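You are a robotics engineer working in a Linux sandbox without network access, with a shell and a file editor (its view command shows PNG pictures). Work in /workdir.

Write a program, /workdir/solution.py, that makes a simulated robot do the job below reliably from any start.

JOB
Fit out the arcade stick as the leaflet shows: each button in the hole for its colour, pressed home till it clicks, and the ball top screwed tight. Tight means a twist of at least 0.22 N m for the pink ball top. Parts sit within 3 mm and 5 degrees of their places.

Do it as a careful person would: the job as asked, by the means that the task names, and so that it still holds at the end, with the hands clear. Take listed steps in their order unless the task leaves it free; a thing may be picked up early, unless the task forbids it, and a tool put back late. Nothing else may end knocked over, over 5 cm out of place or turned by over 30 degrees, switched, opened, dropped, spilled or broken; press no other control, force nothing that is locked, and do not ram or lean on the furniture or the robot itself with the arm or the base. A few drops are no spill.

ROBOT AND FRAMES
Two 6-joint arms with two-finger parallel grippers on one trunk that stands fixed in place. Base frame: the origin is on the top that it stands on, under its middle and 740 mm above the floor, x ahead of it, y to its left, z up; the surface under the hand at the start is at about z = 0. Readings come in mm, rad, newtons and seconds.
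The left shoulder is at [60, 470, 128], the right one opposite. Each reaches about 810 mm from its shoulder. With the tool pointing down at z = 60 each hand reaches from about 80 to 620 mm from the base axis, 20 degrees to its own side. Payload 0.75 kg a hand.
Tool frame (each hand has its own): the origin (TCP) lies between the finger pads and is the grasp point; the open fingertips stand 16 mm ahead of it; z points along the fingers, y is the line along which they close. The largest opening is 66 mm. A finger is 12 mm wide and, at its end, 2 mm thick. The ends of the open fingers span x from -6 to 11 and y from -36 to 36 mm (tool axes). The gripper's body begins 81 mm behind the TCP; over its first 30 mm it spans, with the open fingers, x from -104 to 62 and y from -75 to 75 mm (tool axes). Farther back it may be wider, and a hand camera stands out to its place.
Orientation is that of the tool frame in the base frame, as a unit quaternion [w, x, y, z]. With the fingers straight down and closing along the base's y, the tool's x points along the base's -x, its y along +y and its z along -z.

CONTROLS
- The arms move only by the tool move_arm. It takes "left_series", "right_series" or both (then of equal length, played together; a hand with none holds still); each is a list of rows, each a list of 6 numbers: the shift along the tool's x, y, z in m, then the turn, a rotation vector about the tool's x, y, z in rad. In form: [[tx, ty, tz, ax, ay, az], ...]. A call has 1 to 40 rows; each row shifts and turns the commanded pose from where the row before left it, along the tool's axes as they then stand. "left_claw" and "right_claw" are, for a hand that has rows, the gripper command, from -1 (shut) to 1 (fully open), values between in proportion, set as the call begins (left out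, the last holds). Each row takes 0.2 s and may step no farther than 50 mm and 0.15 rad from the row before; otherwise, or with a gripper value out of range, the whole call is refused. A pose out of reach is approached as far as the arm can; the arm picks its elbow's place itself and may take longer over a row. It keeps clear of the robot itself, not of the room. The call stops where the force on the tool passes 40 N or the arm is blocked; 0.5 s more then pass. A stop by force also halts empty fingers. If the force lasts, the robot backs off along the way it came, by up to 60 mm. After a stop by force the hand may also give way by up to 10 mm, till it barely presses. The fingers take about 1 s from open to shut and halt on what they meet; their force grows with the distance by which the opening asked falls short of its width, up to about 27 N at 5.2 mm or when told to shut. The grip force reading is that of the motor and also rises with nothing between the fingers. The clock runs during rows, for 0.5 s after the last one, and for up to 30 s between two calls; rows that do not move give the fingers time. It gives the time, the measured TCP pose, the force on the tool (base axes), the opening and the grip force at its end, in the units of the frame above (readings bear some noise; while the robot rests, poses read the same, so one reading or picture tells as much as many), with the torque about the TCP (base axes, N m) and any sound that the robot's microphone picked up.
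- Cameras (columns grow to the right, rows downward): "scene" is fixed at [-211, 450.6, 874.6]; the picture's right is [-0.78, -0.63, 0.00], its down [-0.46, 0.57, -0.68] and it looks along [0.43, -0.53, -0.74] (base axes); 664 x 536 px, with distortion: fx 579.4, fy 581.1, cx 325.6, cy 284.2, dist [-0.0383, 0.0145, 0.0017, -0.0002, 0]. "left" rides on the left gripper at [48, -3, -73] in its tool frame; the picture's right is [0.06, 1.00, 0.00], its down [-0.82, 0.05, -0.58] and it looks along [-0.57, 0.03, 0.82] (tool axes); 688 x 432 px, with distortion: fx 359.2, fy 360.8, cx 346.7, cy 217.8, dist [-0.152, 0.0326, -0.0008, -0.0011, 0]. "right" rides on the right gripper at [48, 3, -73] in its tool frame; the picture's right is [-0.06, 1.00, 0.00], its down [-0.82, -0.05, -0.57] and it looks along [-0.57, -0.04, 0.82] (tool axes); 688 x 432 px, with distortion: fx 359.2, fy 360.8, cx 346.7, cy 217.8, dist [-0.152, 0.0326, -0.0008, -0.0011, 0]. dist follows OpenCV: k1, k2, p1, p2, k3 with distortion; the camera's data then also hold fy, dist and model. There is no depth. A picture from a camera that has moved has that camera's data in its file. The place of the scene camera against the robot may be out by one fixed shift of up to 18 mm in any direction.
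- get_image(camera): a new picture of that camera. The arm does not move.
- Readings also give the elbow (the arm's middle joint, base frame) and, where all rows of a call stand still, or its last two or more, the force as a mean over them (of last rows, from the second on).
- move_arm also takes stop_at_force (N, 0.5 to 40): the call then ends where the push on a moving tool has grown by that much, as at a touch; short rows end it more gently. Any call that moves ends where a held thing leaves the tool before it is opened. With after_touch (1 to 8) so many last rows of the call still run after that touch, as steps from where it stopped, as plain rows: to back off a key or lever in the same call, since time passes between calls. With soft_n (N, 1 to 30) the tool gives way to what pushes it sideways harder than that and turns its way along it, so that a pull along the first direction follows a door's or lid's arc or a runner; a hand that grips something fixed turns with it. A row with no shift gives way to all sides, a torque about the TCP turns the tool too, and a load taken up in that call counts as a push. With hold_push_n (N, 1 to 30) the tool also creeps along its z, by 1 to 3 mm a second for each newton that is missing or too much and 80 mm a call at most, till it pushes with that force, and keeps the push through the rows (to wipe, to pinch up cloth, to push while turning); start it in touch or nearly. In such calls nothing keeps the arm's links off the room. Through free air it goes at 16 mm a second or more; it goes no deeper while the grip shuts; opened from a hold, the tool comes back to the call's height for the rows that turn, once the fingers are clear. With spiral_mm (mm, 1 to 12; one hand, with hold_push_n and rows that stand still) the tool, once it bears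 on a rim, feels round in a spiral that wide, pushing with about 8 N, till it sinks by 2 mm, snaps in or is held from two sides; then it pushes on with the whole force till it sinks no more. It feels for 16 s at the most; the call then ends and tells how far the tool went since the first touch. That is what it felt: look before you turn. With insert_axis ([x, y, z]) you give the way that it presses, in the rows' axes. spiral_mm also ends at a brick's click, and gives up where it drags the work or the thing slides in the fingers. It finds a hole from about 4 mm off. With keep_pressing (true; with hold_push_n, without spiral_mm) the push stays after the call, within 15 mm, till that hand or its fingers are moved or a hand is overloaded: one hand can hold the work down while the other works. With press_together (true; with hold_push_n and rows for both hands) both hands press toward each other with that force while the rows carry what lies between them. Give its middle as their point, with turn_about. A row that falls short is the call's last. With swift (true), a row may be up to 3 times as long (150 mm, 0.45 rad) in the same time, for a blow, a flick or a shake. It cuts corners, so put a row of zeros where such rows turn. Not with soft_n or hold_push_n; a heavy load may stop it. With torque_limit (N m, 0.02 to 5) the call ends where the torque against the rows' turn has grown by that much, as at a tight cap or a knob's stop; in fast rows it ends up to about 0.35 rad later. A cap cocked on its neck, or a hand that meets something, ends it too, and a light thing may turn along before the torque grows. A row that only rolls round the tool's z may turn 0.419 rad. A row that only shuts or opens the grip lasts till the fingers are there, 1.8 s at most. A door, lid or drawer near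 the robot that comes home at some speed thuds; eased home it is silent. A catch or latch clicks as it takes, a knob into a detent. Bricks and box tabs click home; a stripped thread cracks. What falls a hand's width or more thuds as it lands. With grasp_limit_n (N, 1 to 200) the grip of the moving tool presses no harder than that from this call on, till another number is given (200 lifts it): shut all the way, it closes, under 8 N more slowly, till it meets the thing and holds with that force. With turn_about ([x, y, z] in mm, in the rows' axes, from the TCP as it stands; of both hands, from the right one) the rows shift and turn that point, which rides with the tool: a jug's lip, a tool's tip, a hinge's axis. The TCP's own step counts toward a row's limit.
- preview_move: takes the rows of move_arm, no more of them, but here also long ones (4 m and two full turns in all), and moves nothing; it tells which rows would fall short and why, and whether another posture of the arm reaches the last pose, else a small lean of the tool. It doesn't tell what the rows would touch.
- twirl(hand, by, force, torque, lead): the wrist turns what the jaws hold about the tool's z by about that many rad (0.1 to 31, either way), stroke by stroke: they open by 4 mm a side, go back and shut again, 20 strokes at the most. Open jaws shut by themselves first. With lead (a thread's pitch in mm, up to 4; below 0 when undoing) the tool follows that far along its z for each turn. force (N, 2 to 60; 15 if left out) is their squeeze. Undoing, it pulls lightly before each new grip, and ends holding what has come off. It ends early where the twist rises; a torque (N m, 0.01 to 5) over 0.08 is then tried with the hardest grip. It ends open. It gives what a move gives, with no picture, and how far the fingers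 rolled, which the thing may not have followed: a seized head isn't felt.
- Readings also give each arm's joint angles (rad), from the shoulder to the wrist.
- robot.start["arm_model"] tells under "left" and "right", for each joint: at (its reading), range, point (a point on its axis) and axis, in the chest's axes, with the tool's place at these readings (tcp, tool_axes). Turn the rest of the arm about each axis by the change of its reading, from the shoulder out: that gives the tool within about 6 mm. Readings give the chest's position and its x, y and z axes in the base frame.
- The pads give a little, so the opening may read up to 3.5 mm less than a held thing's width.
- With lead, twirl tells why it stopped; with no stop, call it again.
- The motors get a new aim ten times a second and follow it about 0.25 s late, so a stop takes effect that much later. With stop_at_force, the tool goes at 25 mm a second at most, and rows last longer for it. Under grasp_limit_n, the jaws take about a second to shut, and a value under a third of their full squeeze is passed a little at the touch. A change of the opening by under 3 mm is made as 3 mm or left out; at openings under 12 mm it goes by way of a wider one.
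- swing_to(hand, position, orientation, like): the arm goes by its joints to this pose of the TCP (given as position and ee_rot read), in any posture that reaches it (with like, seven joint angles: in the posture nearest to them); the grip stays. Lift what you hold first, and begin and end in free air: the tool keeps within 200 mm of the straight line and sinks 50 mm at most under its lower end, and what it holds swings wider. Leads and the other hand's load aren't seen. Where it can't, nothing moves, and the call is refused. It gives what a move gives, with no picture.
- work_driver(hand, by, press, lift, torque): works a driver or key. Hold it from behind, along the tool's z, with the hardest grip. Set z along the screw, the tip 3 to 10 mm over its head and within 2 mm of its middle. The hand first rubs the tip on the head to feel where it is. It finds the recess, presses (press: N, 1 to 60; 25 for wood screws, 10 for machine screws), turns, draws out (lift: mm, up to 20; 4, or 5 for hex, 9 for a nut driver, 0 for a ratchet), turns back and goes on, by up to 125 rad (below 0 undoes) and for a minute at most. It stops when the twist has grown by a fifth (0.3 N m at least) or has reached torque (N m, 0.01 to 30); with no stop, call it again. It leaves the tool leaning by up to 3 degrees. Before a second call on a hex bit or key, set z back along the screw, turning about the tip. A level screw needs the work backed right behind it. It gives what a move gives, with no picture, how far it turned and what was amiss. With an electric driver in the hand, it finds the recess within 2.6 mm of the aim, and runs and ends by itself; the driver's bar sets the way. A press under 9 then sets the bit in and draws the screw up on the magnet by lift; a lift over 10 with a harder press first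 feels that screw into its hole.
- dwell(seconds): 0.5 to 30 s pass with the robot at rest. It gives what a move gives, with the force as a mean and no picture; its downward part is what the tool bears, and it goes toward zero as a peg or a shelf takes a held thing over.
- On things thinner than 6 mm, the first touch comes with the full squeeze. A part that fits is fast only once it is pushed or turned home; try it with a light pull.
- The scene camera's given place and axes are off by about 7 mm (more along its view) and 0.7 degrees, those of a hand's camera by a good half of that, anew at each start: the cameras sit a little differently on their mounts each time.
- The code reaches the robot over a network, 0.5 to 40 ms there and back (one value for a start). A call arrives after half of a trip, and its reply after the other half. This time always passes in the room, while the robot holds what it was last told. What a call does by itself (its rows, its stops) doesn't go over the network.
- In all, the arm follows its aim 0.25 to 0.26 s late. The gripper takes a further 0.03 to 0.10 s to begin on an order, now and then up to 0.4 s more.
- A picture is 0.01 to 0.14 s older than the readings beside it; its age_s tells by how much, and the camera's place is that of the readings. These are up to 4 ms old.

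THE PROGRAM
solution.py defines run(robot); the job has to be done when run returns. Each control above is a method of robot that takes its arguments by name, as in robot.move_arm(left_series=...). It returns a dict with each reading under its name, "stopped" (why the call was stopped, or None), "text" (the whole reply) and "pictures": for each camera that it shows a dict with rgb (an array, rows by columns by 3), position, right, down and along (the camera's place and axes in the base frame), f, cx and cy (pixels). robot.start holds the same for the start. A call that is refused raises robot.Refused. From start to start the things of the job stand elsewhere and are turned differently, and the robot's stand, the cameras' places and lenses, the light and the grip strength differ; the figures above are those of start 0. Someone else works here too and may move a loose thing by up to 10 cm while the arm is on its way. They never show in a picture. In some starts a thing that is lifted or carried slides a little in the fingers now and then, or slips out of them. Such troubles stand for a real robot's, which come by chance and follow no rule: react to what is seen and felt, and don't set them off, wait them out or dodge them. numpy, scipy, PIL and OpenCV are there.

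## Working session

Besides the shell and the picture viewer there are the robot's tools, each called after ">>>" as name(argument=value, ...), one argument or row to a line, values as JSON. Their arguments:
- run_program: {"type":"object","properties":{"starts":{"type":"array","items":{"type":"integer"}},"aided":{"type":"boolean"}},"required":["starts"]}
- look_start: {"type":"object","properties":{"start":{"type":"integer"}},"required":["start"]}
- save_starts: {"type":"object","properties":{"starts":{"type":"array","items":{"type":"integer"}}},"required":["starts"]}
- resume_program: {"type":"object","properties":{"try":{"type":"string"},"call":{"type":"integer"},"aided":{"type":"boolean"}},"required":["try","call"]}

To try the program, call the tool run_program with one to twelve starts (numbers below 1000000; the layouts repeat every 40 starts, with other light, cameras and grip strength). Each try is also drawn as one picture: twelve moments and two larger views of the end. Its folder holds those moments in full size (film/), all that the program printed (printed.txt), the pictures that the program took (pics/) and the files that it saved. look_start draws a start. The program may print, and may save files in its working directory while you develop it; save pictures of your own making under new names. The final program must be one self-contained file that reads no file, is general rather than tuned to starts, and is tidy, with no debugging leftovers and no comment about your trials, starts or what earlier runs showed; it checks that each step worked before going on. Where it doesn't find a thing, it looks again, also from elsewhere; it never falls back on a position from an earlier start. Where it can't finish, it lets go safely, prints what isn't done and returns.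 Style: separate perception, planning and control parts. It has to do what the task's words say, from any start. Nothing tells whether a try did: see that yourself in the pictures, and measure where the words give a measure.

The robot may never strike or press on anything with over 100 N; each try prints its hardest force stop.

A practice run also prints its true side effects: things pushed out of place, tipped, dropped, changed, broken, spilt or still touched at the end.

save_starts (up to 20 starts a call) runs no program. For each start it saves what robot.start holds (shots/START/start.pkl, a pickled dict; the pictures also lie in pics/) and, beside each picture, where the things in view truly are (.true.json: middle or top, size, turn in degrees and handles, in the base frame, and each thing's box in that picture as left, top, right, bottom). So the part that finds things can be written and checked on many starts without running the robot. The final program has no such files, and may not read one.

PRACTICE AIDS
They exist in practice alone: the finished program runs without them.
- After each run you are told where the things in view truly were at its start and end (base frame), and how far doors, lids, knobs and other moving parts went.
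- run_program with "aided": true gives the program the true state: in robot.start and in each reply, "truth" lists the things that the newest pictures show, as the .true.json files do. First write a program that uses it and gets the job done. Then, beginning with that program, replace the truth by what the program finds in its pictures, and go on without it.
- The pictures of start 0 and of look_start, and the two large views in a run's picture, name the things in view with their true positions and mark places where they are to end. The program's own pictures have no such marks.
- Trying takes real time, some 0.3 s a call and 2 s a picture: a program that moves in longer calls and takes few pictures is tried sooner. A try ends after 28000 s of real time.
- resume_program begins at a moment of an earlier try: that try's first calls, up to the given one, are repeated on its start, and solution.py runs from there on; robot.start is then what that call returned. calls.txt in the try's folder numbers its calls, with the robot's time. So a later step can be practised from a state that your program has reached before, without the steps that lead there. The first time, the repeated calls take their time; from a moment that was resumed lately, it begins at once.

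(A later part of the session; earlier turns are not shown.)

>>> run_program(
  starts=[195,196,197,198,199,200,201,202,203,204,205,206],
)

```text
start 195: the program ran to its end; ended at 734 s after 401 calls; force stops 0; side effects: none; picture: runs/042_start195/film.png
truly, at the start (base frame, mm): arcade stick case middle [271.0, -55.0, 44.0], turned -21.0 degrees; shaft sleeve middle [312.0, 182.0, 17.0], turned -88.0 degrees; dust washer middle [310.0, 257.0, 17.0], turned -88.0 degrees; red arcade button middle [300.0, -355.0, 18.0], turned -90.0 degrees; yellow arcade button middle [225.0, -280.0, 18.0], turned -90.0 degrees; green arcade button middle [375.0, -355.0, 18.0], turned -90.0 degrees; blue arcade button middle [225.0, -430.0, 18.0], turned -90.0 degrees; yellow arcade button middle [300.0, -430.0, 18.0], turned -90.0 degrees; blue arcade button middle [375.0, -280.0, 18.0], turned -90.0 degrees; red arcade button middle [225.0, -355.0, 18.0], turned -90.0 degrees; green arcade button middle [300.0, -280.0, 18.0], turned -90.0 degrees; small white button middle [210.0, 254.0, 18.0], turned -88.0 degrees; small orange button middle [212.0, 179.0, 18.0], turned -88.0 degrees; small white button middle [207.0, 329.0, 18.0], turned -88.0 degrees; pink ball top middle [307.0, 332.0, 20.0], turned -88.0 degrees; white button tray middle [315.0, -360.0, 6.0], turned -90.0 degrees
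truly, at the end (base frame, mm): arcade stick case middle [271.0, -54.0, 44.0], turned -21.0 degrees; shaft sleeve middle [189.0, -32.0, 66.0], turned -150.0 degrees; dust washer middle [189.0, -32.0, 55.0], turned -143.0 degrees; red arcade button middle [318.0, -105.0, 48.0], turned -61.0 degrees; yellow arcade button middle [298.0, -55.0, 48.0], turned -78.0 degrees; green arcade button middle [332.0, -68.0, 48.0], turned -55.0 degrees; blue arcade button middle [283.0, -92.0, 48.0], turned -43.0 degrees; yellow arcade button middle [244.0, -91.0, 48.0], turned -36.0 degrees; blue arcade button middle [364.0, -87.0, 48.0], turned -73.0 degrees; red arcade button middle [258.0, -54.0, 48.0], turned -60.0 degrees; green arcade button middle [350.0, -125.0, 48.0], turned -75.0 degrees; small white button middle [387.0, -28.0, 48.0], turned -90.0 degrees; small orange button middle [352.0, -14.0, 48.0], turned -78.0 degrees; small white button middle [318.0, -1.0, 48.0], turned -95.0 degrees; pink ball top middle [189.0, -32.0, 95.0], turned 161.0 degrees; white button tray middle [315.0, -360.0, 6.0], turned -90.0 degrees
Done: all buttons have clicked home and the ball top is tight.

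start 196: the program ran to its end; ended at 809 s after 432 calls; force stops 0; side effects: none; picture: runs/042_start196/film.png
truly, at the start (base frame, mm): arcade stick case middle [288.0, -124.0, 44.0], turned -16.0 degrees; shaft sleeve middle [334.0, 121.0, 17.0], turned -83.0 degrees; dust washer middle [326.0, 195.0, 17.0], turned -83.0 degrees; red arcade button middle [310.0, -387.0, 18.0], turned -32.0 degrees; yellow arcade button middle [225.0, -330.0, 18.0], turned -90.0 degrees; green arcade button middle [375.0, -405.0, 18.0], turned -90.0 degrees; blue arcade button middle [225.0, -480.0, 18.0], turned -90.0 degrees; yellow arcade button middle [300.0, -480.0, 18.0], turned -90.0 degrees; blue arcade button middle [375.0, -330.0, 18.0], turned -90.0 degrees; red arcade button middle [225.0, -405.0, 18.0], turned -90.0 degrees; green arcade button middle [300.0, -330.0, 18.0], turned -90.0 degrees; small white button middle [226.0, 184.0, 18.0], turned -83.0 degrees; small orange button middle [235.0, 109.0, 18.0], turned -83.0 degrees; small white button middle [217.0, 258.0, 18.0], turned -83.0 degrees; pink ball top middle [317.0, 270.0, 20.0], turned -83.0 degrees; purple t-shirt middle [592.0, 388.0, 44.0], its own corners (two of the hem, then the upper outer ends) [[498.0, 380.0, 3.0], [602.0, 406.0, 2.0], [511.0, 259.0, 12.0], [523.0, 447.0, 1.0]], the middle of its top edge [702.0, 356.0, 5.0], 12% lying open
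truly, at the end (base frame, mm): arcade stick case middle [286.0, -127.0, 44.0], turned -15.0 degrees; shaft sleeve middle [202.0, -113.0, 66.0], turned -67.0 degrees; dust washer middle [202.0, -113.0, 55.0], turned -110.0 degrees; red arcade button middle [339.0, -172.0, 48.0], turned -4.0 degrees; yellow arcade button middle [313.0, -124.0, 48.0], turned -74.0 degrees; green arcade button middle [349.0, -134.0, 48.0], turned -50.0 degrees; blue arcade button middle [303.0, -163.0, 48.0], turned -32.0 degrees; yellow arcade button middle [264.0, -166.0, 48.0], turned -49.0 degrees; blue arcade button middle [383.0, -150.0, 48.0], turned -70.0 degrees; red arcade button middle [274.0, -128.0, 48.0], turned -53.0 degrees; green arcade button middle [373.0, -189.0, 48.0], turned -77.0 degrees; small white button middle [327.0, -69.0, 48.0], turned -89.0 degrees; small orange button middle [363.0, -79.0, 48.0], turned -115.0 degrees; small white button middle [399.0, -88.0, 48.0], turned -113.0 degrees; pink ball top middle [202.0, -113.0, 95.0], turned -166.0 degrees; white button tray middle [315.0, -410.0, 6.0], turned -90.0 degrees
Trouble: the fingers missed the yellow button
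Done: all buttons have clicked home and the ball top is tight.

start 197: the program ran to its end; ended at 788 s after 424 calls; force stops 0; side effects: none; picture: runs/042_start197/film.png
truly, at the start (base frame, mm): arcade stick case middle [273.0, -52.0, 44.0], turned -1.0 degrees; shaft sleeve middle [331.0, 168.0, 17.0], turned -79.0 degrees; dust washer middle [316.0, 241.0, 17.0], turned -79.0 degrees; red arcade button middle [309.0, -368.0, 18.0], turned 15.0 degrees; yellow arcade button middle [219.0, -306.0, 18.0], turned -89.0 degrees; green arcade button middle [370.0, -378.0, 18.0], turned -89.0 degrees; blue arcade button middle [222.0, -456.0, 18.0], turned -89.0 degrees; yellow arcade button middle [297.0, -455.0, 18.0], turned -89.0 degrees; blue arcade button middle [369.0, -303.0, 18.0], turned -89.0 degrees; red arcade button middle [220.0, -381.0, 18.0], turned -89.0 degrees; green arcade button middle [294.0, -305.0, 18.0], turned -89.0 degrees; small white button middle [218.0, 222.0, 18.0], turned -79.0 degrees; small orange button middle [233.0, 148.0, 18.0], turned -79.0 degrees; small white button middle [203.0, 295.0, 18.0], turned -79.0 degrees; pink ball top middle [301.0, 315.0, 20.0], turned -79.0 degrees; white button tray middle [311.0, -384.0, 6.0], turned -89.0 degrees
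truly, at the end (base frame, mm): arcade stick case middle [272.0, -50.0, 44.0], turned -2.0 degrees; shaft sleeve middle [187.0, -56.0, 66.0], turned -104.0 degrees; dust washer middle [187.0, -56.0, 55.0], turned -112.0 degrees; red arcade button middle [260.0, -54.0, 48.0], turned 52.0 degrees; yellow arcade button middle [259.0, -94.0, 48.0], turned -64.0 degrees; green arcade button middle [370.0, -92.0, 48.0], turned -52.0 degrees; blue arcade button middle [296.0, -82.0, 48.0], turned -44.0 degrees; yellow arcade button middle [298.0, -42.0, 48.0], turned -36.0 degrees; blue arcade button middle [371.0, -52.0, 48.0], turned -66.0 degrees; red arcade button middle [333.0, -83.0, 48.0], turned -66.0 degrees; green arcade button middle [335.0, -44.0, 48.0], turned -68.0 degrees; small white button middle [300.0, 15.0, 48.0], turned -75.0 degrees; small orange button middle [337.0, 13.0, 48.0], turned -74.0 degrees; small white button middle [374.0, 12.0, 48.0], turned -69.0 degrees; pink ball top middle [187.0, -55.0, 95.0], turned -170.0 degrees; white button tray middle [310.0, -384.0, 6.0], turned -89.0 degrees
Trouble: the fingers missed the small white button
Done: all buttons have clicked home and the ball top is tight.

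start 198: the program ran to its end; ended at 863 s after 454 calls; force stops 0; side effects: none; picture: runs/042_start198/film.png
truly, at the start (base frame, mm): arcade stick case middle [233.0, -74.0, 44.0], turned 160.0 degrees; shaft sleeve middle [303.0, 144.0, 17.0], turned -94.0 degrees; dust washer middle [308.0, 218.0, 17.0], turned -94.0 degrees; red arcade button middle [300.0, -355.0, 18.0], turned -90.0 degrees; yellow arcade button middle [225.0, -280.0, 18.0], turned -90.0 degrees; green arcade button middle [375.0, -355.0, 18.0], turned -90.0 degrees; blue arcade button middle [225.0, -430.0, 18.0], turned -90.0 degrees; yellow arcade button middle [300.0, -430.0, 18.0], turned -90.0 degrees; blue arcade button middle [375.0, -280.0, 18.0], turned -90.0 degrees; red arcade button middle [225.0, -355.0, 18.0], turned -90.0 degrees; green arcade button middle [300.0, -280.0, 18.0], turned -90.0 degrees; small white button middle [208.0, 225.0, 18.0], turned -94.0 degrees; small orange button middle [203.0, 150.0, 18.0], turned -94.0 degrees; small white button middle [213.0, 299.0, 18.0], turned -94.0 degrees; pink ball top middle [313.0, 293.0, 20.0], turned -94.0 degrees; white button tray middle [315.0, -360.0, 6.0], turned -90.0 degrees
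truly, at the end (base frame, mm): arcade stick case middle [233.0, -75.0, 44.0], turned 160.0 degrees; shaft sleeve middle [316.0, -98.0, 66.0], turned -121.0 degrees; dust washer middle [317.0, -98.0, 55.0], turned -115.0 degrees; red arcade button middle [186.0, -25.0, 48.0], turned -42.0 degrees; yellow arcade button middle [260.0, -38.0, 48.0], turned -76.0 degrees; green arcade button middle [154.0, -6.0, 48.0], turned -31.0 degrees; blue arcade button middle [140.0, -43.0, 48.0], turned -22.0 degrees; yellow arcade button middle [207.0, -75.0, 48.0], turned -32.0 degrees; blue arcade button middle [221.0, -38.0, 48.0], turned -55.0 degrees; red arcade button middle [246.0, -76.0, 48.0], turned -60.0 degrees; green arcade button middle [172.0, -63.0, 48.0], turned -51.0 degrees; small white button middle [187.0, -129.0, 48.0], turned -115.0 degrees; small orange button middle [152.0, -116.0, 48.0], turned -111.0 degrees; small white button middle [118.0, -103.0, 48.0], turned -110.0 degrees; pink ball top middle [316.0, -97.0, 95.0], turned -160.0 degrees; white button tray middle [315.0, -360.0, 6.0], turned -90.0 degrees
Trouble: the small white button does not go in
Done: all buttons have clicked home and the ball top is tight.

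start 199: the program ran to its end; ended at 826 s after 441 calls; force stops 0; side effects: none; picture: runs/042_start199/film.png
truly, at the start (base frame, mm): arcade stick case middle [275.0, -60.0, 44.0], turned -89.0 degrees; shaft sleeve middle [321.0, 170.0, 17.0], turned -98.0 degrees; dust washer middle [331.0, 245.0, 17.0], turned -98.0 degrees; red arcade button middle [279.0, -340.0, 18.0], turned -4.0 degrees; yellow arcade button middle [215.0, -287.0, 18.0], turned -89.0 degrees; green arcade button middle [365.0, -361.0, 18.0], turned -89.0 degrees; blue arcade button middle [216.0, -437.0, 18.0], turned -89.0 degrees; yellow arcade button middle [291.0, -437.0, 18.0], turned -89.0 degrees; blue arcade button middle [365.0, -286.0, 18.0], turned -89.0 degrees; red arcade button middle [215.0, -362.0, 18.0], turned -89.0 degrees; green arcade button middle [290.0, -287.0, 18.0], turned -89.0 degrees; small white button middle [232.0, 258.0, 18.0], turned -98.0 degrees; small orange button middle [222.0, 184.0, 18.0], turned -98.0 degrees; small white button middle [242.0, 332.0, 18.0], turned -98.0 degrees; pink ball top middle [341.0, 319.0, 20.0], turned -98.0 degrees; purple t-shirt middle [592.0, 438.0, 44.0], its own corners (two of the hem, then the upper outer ends) [[498.0, 430.0, 3.0], [602.0, 456.0, 2.0], [511.0, 309.0, 12.0], [523.0, 497.0, 1.0]], the middle of its top edge [702.0, 406.0, 5.0], 12% lying open
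truly, at the end (base frame, mm): arcade stick case middle [275.0, -59.0, 44.0], turned -89.0 degrees; shaft sleeve middle [266.0, 26.0, 66.0], turned -127.0 degrees; dust washer middle [266.0, 25.0, 55.0], turned -125.0 degrees; red arcade button middle [245.0, -122.0, 48.0], turned 30.0 degrees; green arcade button middle [238.0, -159.0, 48.0], turned -47.0 degrees; blue arcade button middle [278.0, -158.0, 48.0], turned -46.0 degrees; yellow arcade button middle [284.0, -84.0, 48.0], turned -39.0 degrees; blue arcade button middle [244.0, -85.0, 48.0], turned 8.0 degrees; red arcade button middle [271.0, -47.0, 48.0], turned -57.0 degrees; green arcade button middle [285.0, -121.0, 48.0], turned -68.0 degrees; small white button middle [342.0, -157.0, 48.0], turned -76.0 degrees; small orange button middle [342.0, -120.0, 48.0], turned -107.0 degrees; small white button middle [341.0, -83.0, 48.0], turned -120.0 degrees; pink ball top middle [266.0, 26.0, 95.0], turned 178.0 degrees; white button tray middle [305.0, -366.0, 6.0], turned -89.0 degrees; teal lever tray middle [289.0, 253.0, 11.0], turned -98.0 degrees
Trouble: the small white button is not where it was
Done: all buttons have clicked home and the ball top is tight.

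start 200: the program ran to its end; ended at 805 s after 438 calls; force stops 0; side effects: none; picture: runs/042_start200/film.png
truly, at the start (base frame, mm): arcade stick case middle [290.0, -51.0, 44.0], turned -90.0 degrees; dust washer middle [316.0, 253.0, 17.0], turned -100.0 degrees; red arcade button middle [300.0, -355.0, 18.0], turned -90.0 degrees; yellow arcade button middle [225.0, -280.0, 18.0], turned -90.0 degrees; green arcade button middle [375.0, -355.0, 18.0], turned -90.0 degrees; blue arcade button middle [225.0, -430.0, 18.0], turned -90.0 degrees; yellow arcade button middle [300.0, -430.0, 18.0], turned -90.0 degrees; blue arcade button middle [375.0, -280.0, 18.0], turned -90.0 degrees; red arcade button middle [225.0, -355.0, 18.0], turned -90.0 degrees; green arcade button middle [300.0, -280.0, 18.0], turned -90.0 degrees; small orange button middle [204.0, 197.0, 18.0], turned -100.0 degrees; small white button middle [231.0, 345.0, 18.0], turned -100.0 degrees; pink ball top middle [329.0, 327.0, 20.0], turned -100.0 degrees; purple t-shirt middle [592.0, 438.0, 44.0], its own corners (two of the hem, then the upper outer ends) [[498.0, 430.0, 3.0], [602.0, 456.0, 2.0], [511.0, 309.0, 12.0], [523.0, 497.0, 1.0]], the middle of its top edge [702.0, 406.0, 5.0], 12% lying open; teal lever tray middle [277.0, 260.0, 11.0], turned -100.0 degrees; white button tray middle [315.0, -360.0, 6.0], turned -90.0 degrees
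truly, at the end (base frame, mm): arcade stick case middle [290.0, -51.0, 44.0], turned -90.0 degrees; shaft sleeve middle [282.0, 34.0, 66.0], turned -79.0 degrees; dust washer middle [282.0, 34.0, 55.0], turned -126.0 degrees; red arcade button middle [286.0, -39.0, 48.0], turned -54.0 degrees; yellow arcade button middle [246.0, -39.0, 48.0], turned -76.0 degrees; green arcade button middle [252.0, -150.0, 48.0], turned -56.0 degrees; blue arcade button middle [292.0, -150.0, 48.0], turned -46.0 degrees; yellow arcade button middle [299.0, -76.0, 48.0], turned -39.0 degrees; blue arcade button middle [259.0, -76.0, 48.0], turned -58.0 degrees; red arcade button middle [259.0, -113.0, 48.0], turned -63.0 degrees; green arcade button middle [299.0, -113.0, 48.0], turned -67.0 degrees; small white button middle [356.0, -76.0, 48.0], turned -111.0 degrees; small orange button middle [356.0, -113.0, 48.0], turned -102.0 degrees; small white button middle [356.0, -150.0, 48.0], turned -103.0 degrees; pink ball top middle [282.0, 34.0, 95.0], turned -178.0 degrees; white button tray middle [315.0, -360.0, 6.0], turned -90.0 degrees
Trouble: the small white button is not where it was
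Done: all buttons have clicked home and the ball top is tight.

start 201: the program ran to its end; ended at 757 s after 412 calls; force stops 0; side effects: none; picture: runs/042_start201/film.png
truly, at the start (base frame, mm): arcade stick case middle [257.0, -117.0, 44.0], turned -92.0 degrees; shaft sleeve middle [326.0, 108.0, 17.0], turned -95.0 degrees; dust washer middle [333.0, 183.0, 17.0], turned -95.0 degrees; red arcade button middle [296.0, -389.0, 18.0], turned 142.0 degrees; yellow arcade button middle [225.0, -330.0, 18.0], turned -90.0 degrees; green arcade button middle [375.0, -405.0, 18.0], turned -90.0 degrees; blue arcade button middle [225.0, -480.0, 18.0], turned -90.0 degrees; yellow arcade button middle [300.0, -480.0, 18.0], turned -90.0 degrees; blue arcade button middle [375.0, -330.0, 18.0], turned -90.0 degrees; red arcade button middle [225.0, -405.0, 18.0], turned -90.0 degrees; green arcade button middle [300.0, -330.0, 18.0], turned -90.0 degrees; small white button middle [234.0, 192.0, 18.0], turned -95.0 degrees; small orange button middle [227.0, 118.0, 18.0], turned -95.0 degrees; small white button middle [241.0, 267.0, 18.0], turned -95.0 degrees; pink ball top middle [340.0, 257.0, 20.0], turned -95.0 degrees; purple t-shirt middle [592.0, 388.0, 44.0], its own corners (two of the hem, then the upper outer ends) [[498.0, 380.0, 3.0], [602.0, 406.0, 2.0], [511.0, 259.0, 12.0], [523.0, 447.0, 1.0]], the middle of its top edge [702.0, 356.0, 5.0], 12% lying open
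truly, at the end (base frame, mm): arcade stick case middle [256.0, -116.0, 44.0], turned -92.0 degrees; shaft sleeve middle [252.0, -30.0, 66.0], turned -118.0 degrees; dust washer middle [252.0, -31.0, 55.0], turned -118.0 degrees; red arcade button middle [253.0, -104.0, 48.0], turned 167.0 degrees; yellow arcade button middle [265.0, -141.0, 48.0], turned -72.0 degrees; green arcade button middle [263.0, -178.0, 48.0], turned -46.0 degrees; blue arcade button middle [225.0, -140.0, 48.0], turned -14.0 degrees; yellow arcade button middle [213.0, -102.0, 48.0], turned -21.0 degrees; blue arcade button middle [255.0, -215.0, 48.0], turned -60.0 degrees; red arcade button middle [223.0, -177.0, 48.0], turned -51.0 degrees; green arcade button middle [215.0, -213.0, 48.0], turned -65.0 degrees; small white button middle [319.0, -217.0, 48.0], turned -143.0 degrees; small orange button middle [320.0, -180.0, 48.0], turned -121.0 degrees; small white button middle [322.0, -143.0, 48.0], turned -141.0 degrees; pink ball top middle [251.0, -31.0, 95.0], turned 169.0 degrees; white button tray middle [315.0, -410.0, 6.0], turned -90.0 degrees
Trouble: the fingers missed the blue button
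Done: all buttons have clicked home and the ball top is tight.

start 202: the program ran to its end; ended at 778 s after 418 calls; force stops 0; side effects: none; picture: runs/042_start202/film.png
truly, at the start (base frame, mm): arcade stick case middle [274.0, -66.0, 44.0], turned -95.0 degrees; shaft sleeve middle [341.0, 184.0, 17.0], turned -85.0 degrees; dust washer middle [334.0, 259.0, 17.0], turned -85.0 degrees; red arcade button middle [294.0, -381.0, 18.0], turned -89.0 degrees; yellow arcade button middle [218.0, -308.0, 18.0], turned -89.0 degrees; green arcade button middle [369.0, -380.0, 18.0], turned -89.0 degrees; blue arcade button middle [220.0, -458.0, 18.0], turned -89.0 degrees; yellow arcade button middle [295.0, -456.0, 18.0], turned -89.0 degrees; blue arcade button middle [368.0, -305.0, 18.0], turned -89.0 degrees; red arcade button middle [219.0, -383.0, 18.0], turned -89.0 degrees; green arcade button middle [293.0, -306.0, 18.0], turned -89.0 degrees; small white button middle [235.0, 250.0, 18.0], turned -85.0 degrees; small orange button middle [241.0, 175.0, 18.0], turned -85.0 degrees; small white button middle [228.0, 325.0, 18.0], turned -85.0 degrees; pink ball top middle [328.0, 334.0, 20.0], turned -85.0 degrees; purple t-shirt middle [592.0, 438.0, 44.0], its own corners (two of the hem, then the upper outer ends) [[498.0, 430.0, 3.0], [602.0, 456.0, 2.0], [511.0, 309.0, 12.0], [523.0, 497.0, 1.0]], the middle of its top edge [702.0, 406.0, 5.0], 12% lying open
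truly, at the end (base frame, mm): arcade stick case middle [273.0, -65.0, 44.0], turned -95.0 degrees; shaft sleeve middle [272.0, 20.0, 66.0], turned -117.0 degrees; dust washer middle [273.0, 21.0, 55.0], turned -113.0 degrees; red arcade button middle [270.0, -53.0, 48.0], turned -44.0 degrees; yellow arcade button middle [280.0, -91.0, 48.0], turned -74.0 degrees; green arcade button middle [227.0, -161.0, 48.0], turned -40.0 degrees; blue arcade button middle [240.0, -88.0, 48.0], turned -30.0 degrees; yellow arcade button middle [230.0, -50.0, 48.0], turned -25.0 degrees; blue arcade button middle [267.0, -164.0, 48.0], turned -62.0 degrees; red arcade button middle [237.0, -125.0, 48.0], turned -57.0 degrees; green arcade button middle [277.0, -128.0, 48.0], turned -68.0 degrees; small white button middle [337.0, -95.0, 48.0], turned -99.0 degrees; small orange button middle [334.0, -132.0, 48.0], turned -98.0 degrees; small white button middle [331.0, -169.0, 48.0], turned -118.0 degrees; pink ball top middle [272.0, 20.0, 95.0], turned -168.0 degrees; white button tray middle [309.0, -386.0, 6.0], turned -89.0 degrees
Done: all buttons have clicked home and the ball top is tight.

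start 203: the program ran to its end; ended at 808 s after 441 calls; force stops 0; side effects: none; picture: runs/042_start203/film.png
truly, at the start (base frame, mm): arcade stick case middle [281.0, -64.0, 44.0], turned -96.0 degrees; shaft sleeve middle [323.0, 162.0, 17.0], turned -94.0 degrees; dust washer middle [328.0, 237.0, 17.0], turned -94.0 degrees; red arcade button middle [300.0, -355.0, 18.0], turned -90.0 degrees; yellow arcade button middle [225.0, -280.0, 18.0], turned -90.0 degrees; green arcade button middle [375.0, -355.0, 18.0], turned -90.0 degrees; blue arcade button middle [225.0, -430.0, 18.0], turned -90.0 degrees; yellow arcade button middle [300.0, -430.0, 18.0], turned -90.0 degrees; blue arcade button middle [375.0, -280.0, 18.0], turned -90.0 degrees; red arcade button middle [225.0, -355.0, 18.0], turned -90.0 degrees; green arcade button middle [300.0, -280.0, 18.0], turned -90.0 degrees; small white button middle [228.0, 243.0, 18.0], turned -94.0 degrees; small orange button middle [223.0, 168.0, 18.0], turned -94.0 degrees; small white button middle [233.0, 318.0, 18.0], turned -94.0 degrees; pink ball top middle [333.0, 312.0, 20.0], turned -94.0 degrees; white button tray middle [315.0, -360.0, 6.0], turned -90.0 degrees
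truly, at the end (base frame, mm): arcade stick case middle [280.0, -64.0, 44.0], turned -95.0 degrees; shaft sleeve middle [281.0, 22.0, 66.0], turned -109.0 degrees; dust washer middle [281.0, 21.0, 55.0], turned -118.0 degrees; red arcade button middle [277.0, -51.0, 48.0], turned -57.0 degrees; yellow arcade button middle [287.0, -89.0, 48.0], turned -82.0 degrees; green arcade button middle [233.0, -159.0, 48.0], turned -47.0 degrees; blue arcade button middle [273.0, -162.0, 48.0], turned -45.0 degrees; yellow arcade button middle [238.0, -47.0, 48.0], turned -33.0 degrees; blue arcade button middle [247.0, -86.0, 48.0], turned -60.0 degrees; red arcade button middle [244.0, -122.0, 48.0], turned -60.0 degrees; green arcade button middle [283.0, -126.0, 48.0], turned -70.0 degrees; small white button middle [337.0, -168.0, 48.0], turned -111.0 degrees; small orange button middle [340.0, -131.0, 48.0], turned -95.0 degrees; small white button middle [344.0, -95.0, 48.0], turned -113.0 degrees; pink ball top middle [280.0, 22.0, 95.0], turned -175.0 degrees; white button tray middle [315.0, -360.0, 6.0], turned -90.0 degrees
Trouble: the green button does not line up
Done: all buttons have clicked home and the ball top is tight.

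start 204: the program ran to its end; ended at 821 s after 431 calls; force stops 0; side effects: none; picture: runs/042_start204/film.png
truly, at the start (base frame, mm): arcade stick case middle [309.0, -57.0, 44.0], turned 85.0 degrees; shaft sleeve middle [340.0, 181.0, 17.0], turned -91.0 degrees; dust washer middle [341.0, 256.0, 17.0], turned -91.0 degrees; red arcade button middle [316.0, -369.0, 18.0], turned 135.0 degrees; yellow arcade button middle [225.0, -280.0, 18.0], turned -90.0 degrees; green arcade button middle [375.0, -355.0, 18.0], turned -90.0 degrees; blue arcade button middle [225.0, -430.0, 18.0], turned -90.0 degrees; yellow arcade button middle [300.0, -430.0, 18.0], turned -90.0 degrees; blue arcade button middle [375.0, -280.0, 18.0], turned -90.0 degrees; red arcade button middle [225.0, -355.0, 18.0], turned -90.0 degrees; green arcade button middle [300.0, -280.0, 18.0], turned -90.0 degrees; small white button middle [241.0, 258.0, 18.0], turned -91.0 degrees; small orange button middle [240.0, 183.0, 18.0], turned -91.0 degrees; small white button middle [243.0, 333.0, 18.0], turned -91.0 degrees; pink ball top middle [343.0, 331.0, 20.0], turned -91.0 degrees; white button tray middle [315.0, -360.0, 6.0], turned -90.0 degrees
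truly, at the end (base frame, mm): arcade stick case middle [308.0, -59.0, 44.0], turned 84.0 degrees; shaft sleeve middle [307.0, -145.0, 66.0], turned -154.0 degrees; dust washer middle [307.0, -144.0, 55.0], turned -151.0 degrees; red arcade button middle [345.0, -1.0, 48.0], turned 171.0 degrees; yellow arcade button middle [301.0, -33.0, 48.0], turned -79.0 degrees; green arcade button middle [305.0, 4.0, 48.0], turned -47.0 degrees; blue arcade button middle [341.0, -37.0, 48.0], turned -45.0 degrees; yellow arcade button middle [350.0, -76.0, 48.0], turned -45.0 degrees; blue arcade button middle [316.0, 40.0, 48.0], turned -62.0 degrees; red arcade button middle [310.0, -71.0, 48.0], turned -66.0 degrees; green arcade button middle [356.0, 35.0, 48.0], turned -84.0 degrees; small white button middle [252.0, 46.0, 48.0], turned -108.0 degrees; small orange button middle [248.0, 10.0, 48.0], turned -106.0 degrees; small white button middle [245.0, -27.0, 48.0], turned -126.0 degrees; pink ball top middle [306.0, -144.0, 95.0], turned 169.0 degrees; white button tray middle [315.0, -360.0, 6.0], turned -90.0 degrees
Done: all buttons have clicked home and the ball top is tight.

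start 205: the program ran to its end; ended at 742 s after 378 calls; force stops 0; side effects: none; picture: runs/042_start205/film.png
truly, at the start (base frame, mm): arcade stick case middle [278.0, -72.0, 44.0], turned -89.0 degrees; shaft sleeve middle [351.0, 175.0, 17.0], turned -85.0 degrees; dust washer middle [344.0, 250.0, 17.0], turned -85.0 degrees; red arcade button middle [355.0, -408.0, 18.0], turned 76.0 degrees; yellow arcade button middle [225.0, -280.0, 18.0], turned -90.0 degrees; green arcade button middle [375.0, -355.0, 18.0], turned -90.0 degrees; blue arcade button middle [225.0, -430.0, 18.0], turned -90.0 degrees; yellow arcade button middle [300.0, -430.0, 18.0], turned -90.0 degrees; blue arcade button middle [375.0, -280.0, 18.0], turned -90.0 degrees; red arcade button middle [225.0, -355.0, 18.0], turned -90.0 degrees; green arcade button middle [300.0, -280.0, 18.0], turned -90.0 degrees; small white button middle [245.0, 241.0, 18.0], turned -85.0 degrees; small orange button middle [251.0, 167.0, 18.0], turned -85.0 degrees; small white button middle [239.0, 316.0, 18.0], turned -85.0 degrees; pink ball top middle [338.0, 324.0, 20.0], turned -85.0 degrees; white button tray middle [315.0, -360.0, 6.0], turned -90.0 degrees
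truly, at the end (base frame, mm): arcade stick case middle [278.0, -72.0, 44.0], turned -89.0 degrees; shaft sleeve middle [269.0, 13.0, 67.0], turned -111.0 degrees; dust washer middle [269.0, 12.0, 76.0], turned -122.0 degrees; red arcade button middle [274.0, -60.0, 48.0], turned 114.0 degrees; yellow arcade button middle [234.0, -60.0, 48.0], turned -72.0 degrees; green arcade button middle [288.0, -134.0, 48.0], turned -55.0 degrees; blue arcade button middle [247.0, -97.0, 48.0], turned -39.0 degrees; yellow arcade button middle [287.0, -97.0, 48.0], turned -42.0 degrees; blue arcade button middle [281.0, -171.0, 48.0], turned -71.0 degrees; red arcade button middle [248.0, -134.0, 48.0], turned -64.0 degrees; green arcade button middle [241.0, -171.0, 48.0], turned -66.0 degrees; small white button middle [345.0, -170.0, 48.0], turned -106.0 degrees; small orange button middle [345.0, -133.0, 48.0], turned -97.0 degrees; small white button middle [344.0, -96.0, 48.0], turned -116.0 degrees; pink ball top middle [336.0, 328.0, 20.0], turned -85.0 degrees; white button tray middle [315.0, -360.0, 6.0], turned -90.0 degrees
Trouble: the dust washer is not in its place
Not done, as no dust washer is to be seen: dust washer, ball top.

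start 206: the program ran to its end; ended at 735 s after 402 calls; force stops 0; side effects: none; picture: runs/042_start206/film.png
truly, at the start (base frame, mm): arcade stick case middle [289.0, -59.0, 44.0], turned 15.0 degrees; shaft sleeve middle [350.0, 175.0, 17.0], turned -88.0 degrees; dust washer middle [347.0, 250.0, 17.0], turned -88.0 degrees; red arcade button middle [314.0, -383.0, 18.0], turned 132.0 degrees; yellow arcade button middle [220.0, -287.0, 18.0], turned -90.0 degrees; green arcade button middle [370.0, -362.0, 18.0], turned -90.0 degrees; blue arcade button middle [220.0, -437.0, 18.0], turned -90.0 degrees; yellow arcade button middle [295.0, -437.0, 18.0], turned -90.0 degrees; blue arcade button middle [370.0, -287.0, 18.0], turned -90.0 degrees; red arcade button middle [220.0, -362.0, 18.0], turned -90.0 degrees; green arcade button middle [295.0, -287.0, 18.0], turned -90.0 degrees; small white button middle [247.0, 246.0, 18.0], turned -88.0 degrees; small orange button middle [250.0, 171.0, 18.0], turned -88.0 degrees; small white button middle [244.0, 321.0, 18.0], turned -88.0 degrees; pink ball top middle [344.0, 325.0, 20.0], turned -88.0 degrees; white button tray middle [310.0, -367.0, 6.0], turned -90.0 degrees
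truly, at the end (base frame, mm): arcade stick case middle [289.0, -60.0, 44.0], turned 15.0 degrees; shaft sleeve middle [209.0, -90.0, 66.0], turned -130.0 degrees; dust washer middle [209.0, -90.0, 55.0], turned -128.0 degrees; red arcade button middle [278.0, -67.0, 48.0], turned 177.0 degrees; yellow arcade button middle [311.0, -45.0, 48.0], turned -81.0 degrees; green arcade button middle [346.0, -35.0, 48.0], turned -51.0 degrees; blue arcade button middle [321.0, -83.0, 48.0], turned -42.0 degrees; yellow arcade button middle [289.0, -105.0, 48.0], turned -42.0 degrees; blue arcade button middle [384.0, -32.0, 48.0], turned -69.0 degrees; red arcade button middle [357.0, -73.0, 48.0], turned -70.0 degrees; green arcade button middle [394.0, -70.0, 48.0], turned -76.0 degrees; small white button middle [367.0, 30.0, 48.0], turned -89.0 degrees; small orange button middle [331.0, 20.0, 48.0], turned -91.0 degrees; small white button middle [295.0, 10.0, 48.0], turned -115.0 degrees; pink ball top middle [209.0, -90.0, 95.0], turned 176.0 degrees; white button tray middle [310.0, -367.0, 6.0], turned -90.0 degrees
Done: all buttons have clicked home and the ball top is tight.
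```

```bash
cd /workdir && ls runs/042_start205 | head; ls runs/042_start205/pics | tail -40 | tr '\n' ' '; echo; tail -75 runs/042_start205/calls.txt | cut -c1-200
```

```text
calls.txt
film
film.png
pics
printed.txt
solution.py
382_left.json 382_left.png 385_right.json 385_right.png 387_left.json 387_left.png 389_left.json 389_left.png 391_right.json 391_right.png 393_left.json 393_left.png 395_right.json 395_right.png 398_right.json 398_right.png 400_left.json 400_left.png 402_left.json 402_left.png 404_right.json 404_right.png 406_left.json 406_left.png 408_right.json 408_right.png 410_right.json 410_right.png 412_left.json 412_left.png 414_left.json 414_left.png 416_left.json 416_left.png 418_right.json 418_right.png 421_right.json 421_right.png 423_right.json 423_right.png 
304 593.7 s move_arm
305 593.7 s get_image
306 595.5 s move_arm
307 597.4 s move_arm
308 599.4 s move_arm
309 599.4 s get_image
310 601.0 s move_arm
311 603.0 s move_arm
312 604.9 s move_arm
313 605.0 s get_image
314 610.9 s move_arm
315 610.9 s get_image
316 613.8 s move_arm
317 615.5 s move_arm
318 616.9 s move_arm
319 617.0 s get_image
320 620.9 s move_arm
321 620.9 s get_image
322 626.1 s move_arm
323 626.2 s get_image
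324 631.2 s move_arm
325 631.2 s get_image
326 635.3 s move_arm
327 635.3 s get_image
328 643.0 s move_arm
329 643.0 s get_image
330 647.8 s move_arm
331 651.5 s move_arm
332 651.5 s get_image
333 656.4 s move_arm
334 660.1 s move_arm
335 660.1 s get_image
336 664.9 s move_arm
337 668.8 s move_arm
338 668.8 s get_image
339 672.6 s move_arm
340 672.6 s get_image
341 675.8 s move_arm
342 675.8 s get_image
343 680.0 s move_arm
344 680.0 s get_image
345 683.9 s move_arm
346 684.0 s get_image
347 687.5 s move_arm
348 687.6 s get_image
349 691.7 s move_arm
350 691.7 s get_image
351 695.1 s move_arm
352 695.2 s get_image
353 699.0 s move_arm
354 699.0 s get_image
355 702.9 s move_arm
356 703.0 s get_image
357 706.8 s move_arm
358 706.9 s get_image
359 710.1 s move_arm
360 710.1 s get_image
361 714.4 s move_arm
362 714.5 s get_image
363 717.8 s move_arm
364 717.9 s get_image
365 721.1 s move_arm
366 721.2 s get_image
367 724.8 s move_arm
368 724.8 s get_image
369 728.0 s move_arm
370 728.0 s get_image
371 731.1 s move_arm
372 731.1 s get_image
373 735.0 s move_arm
374 735.0 s get_image
375 736.5 s move_arm
376 738.9 s move_arm
377 739.6 s move_arm
378 742.0 s move_arm
```

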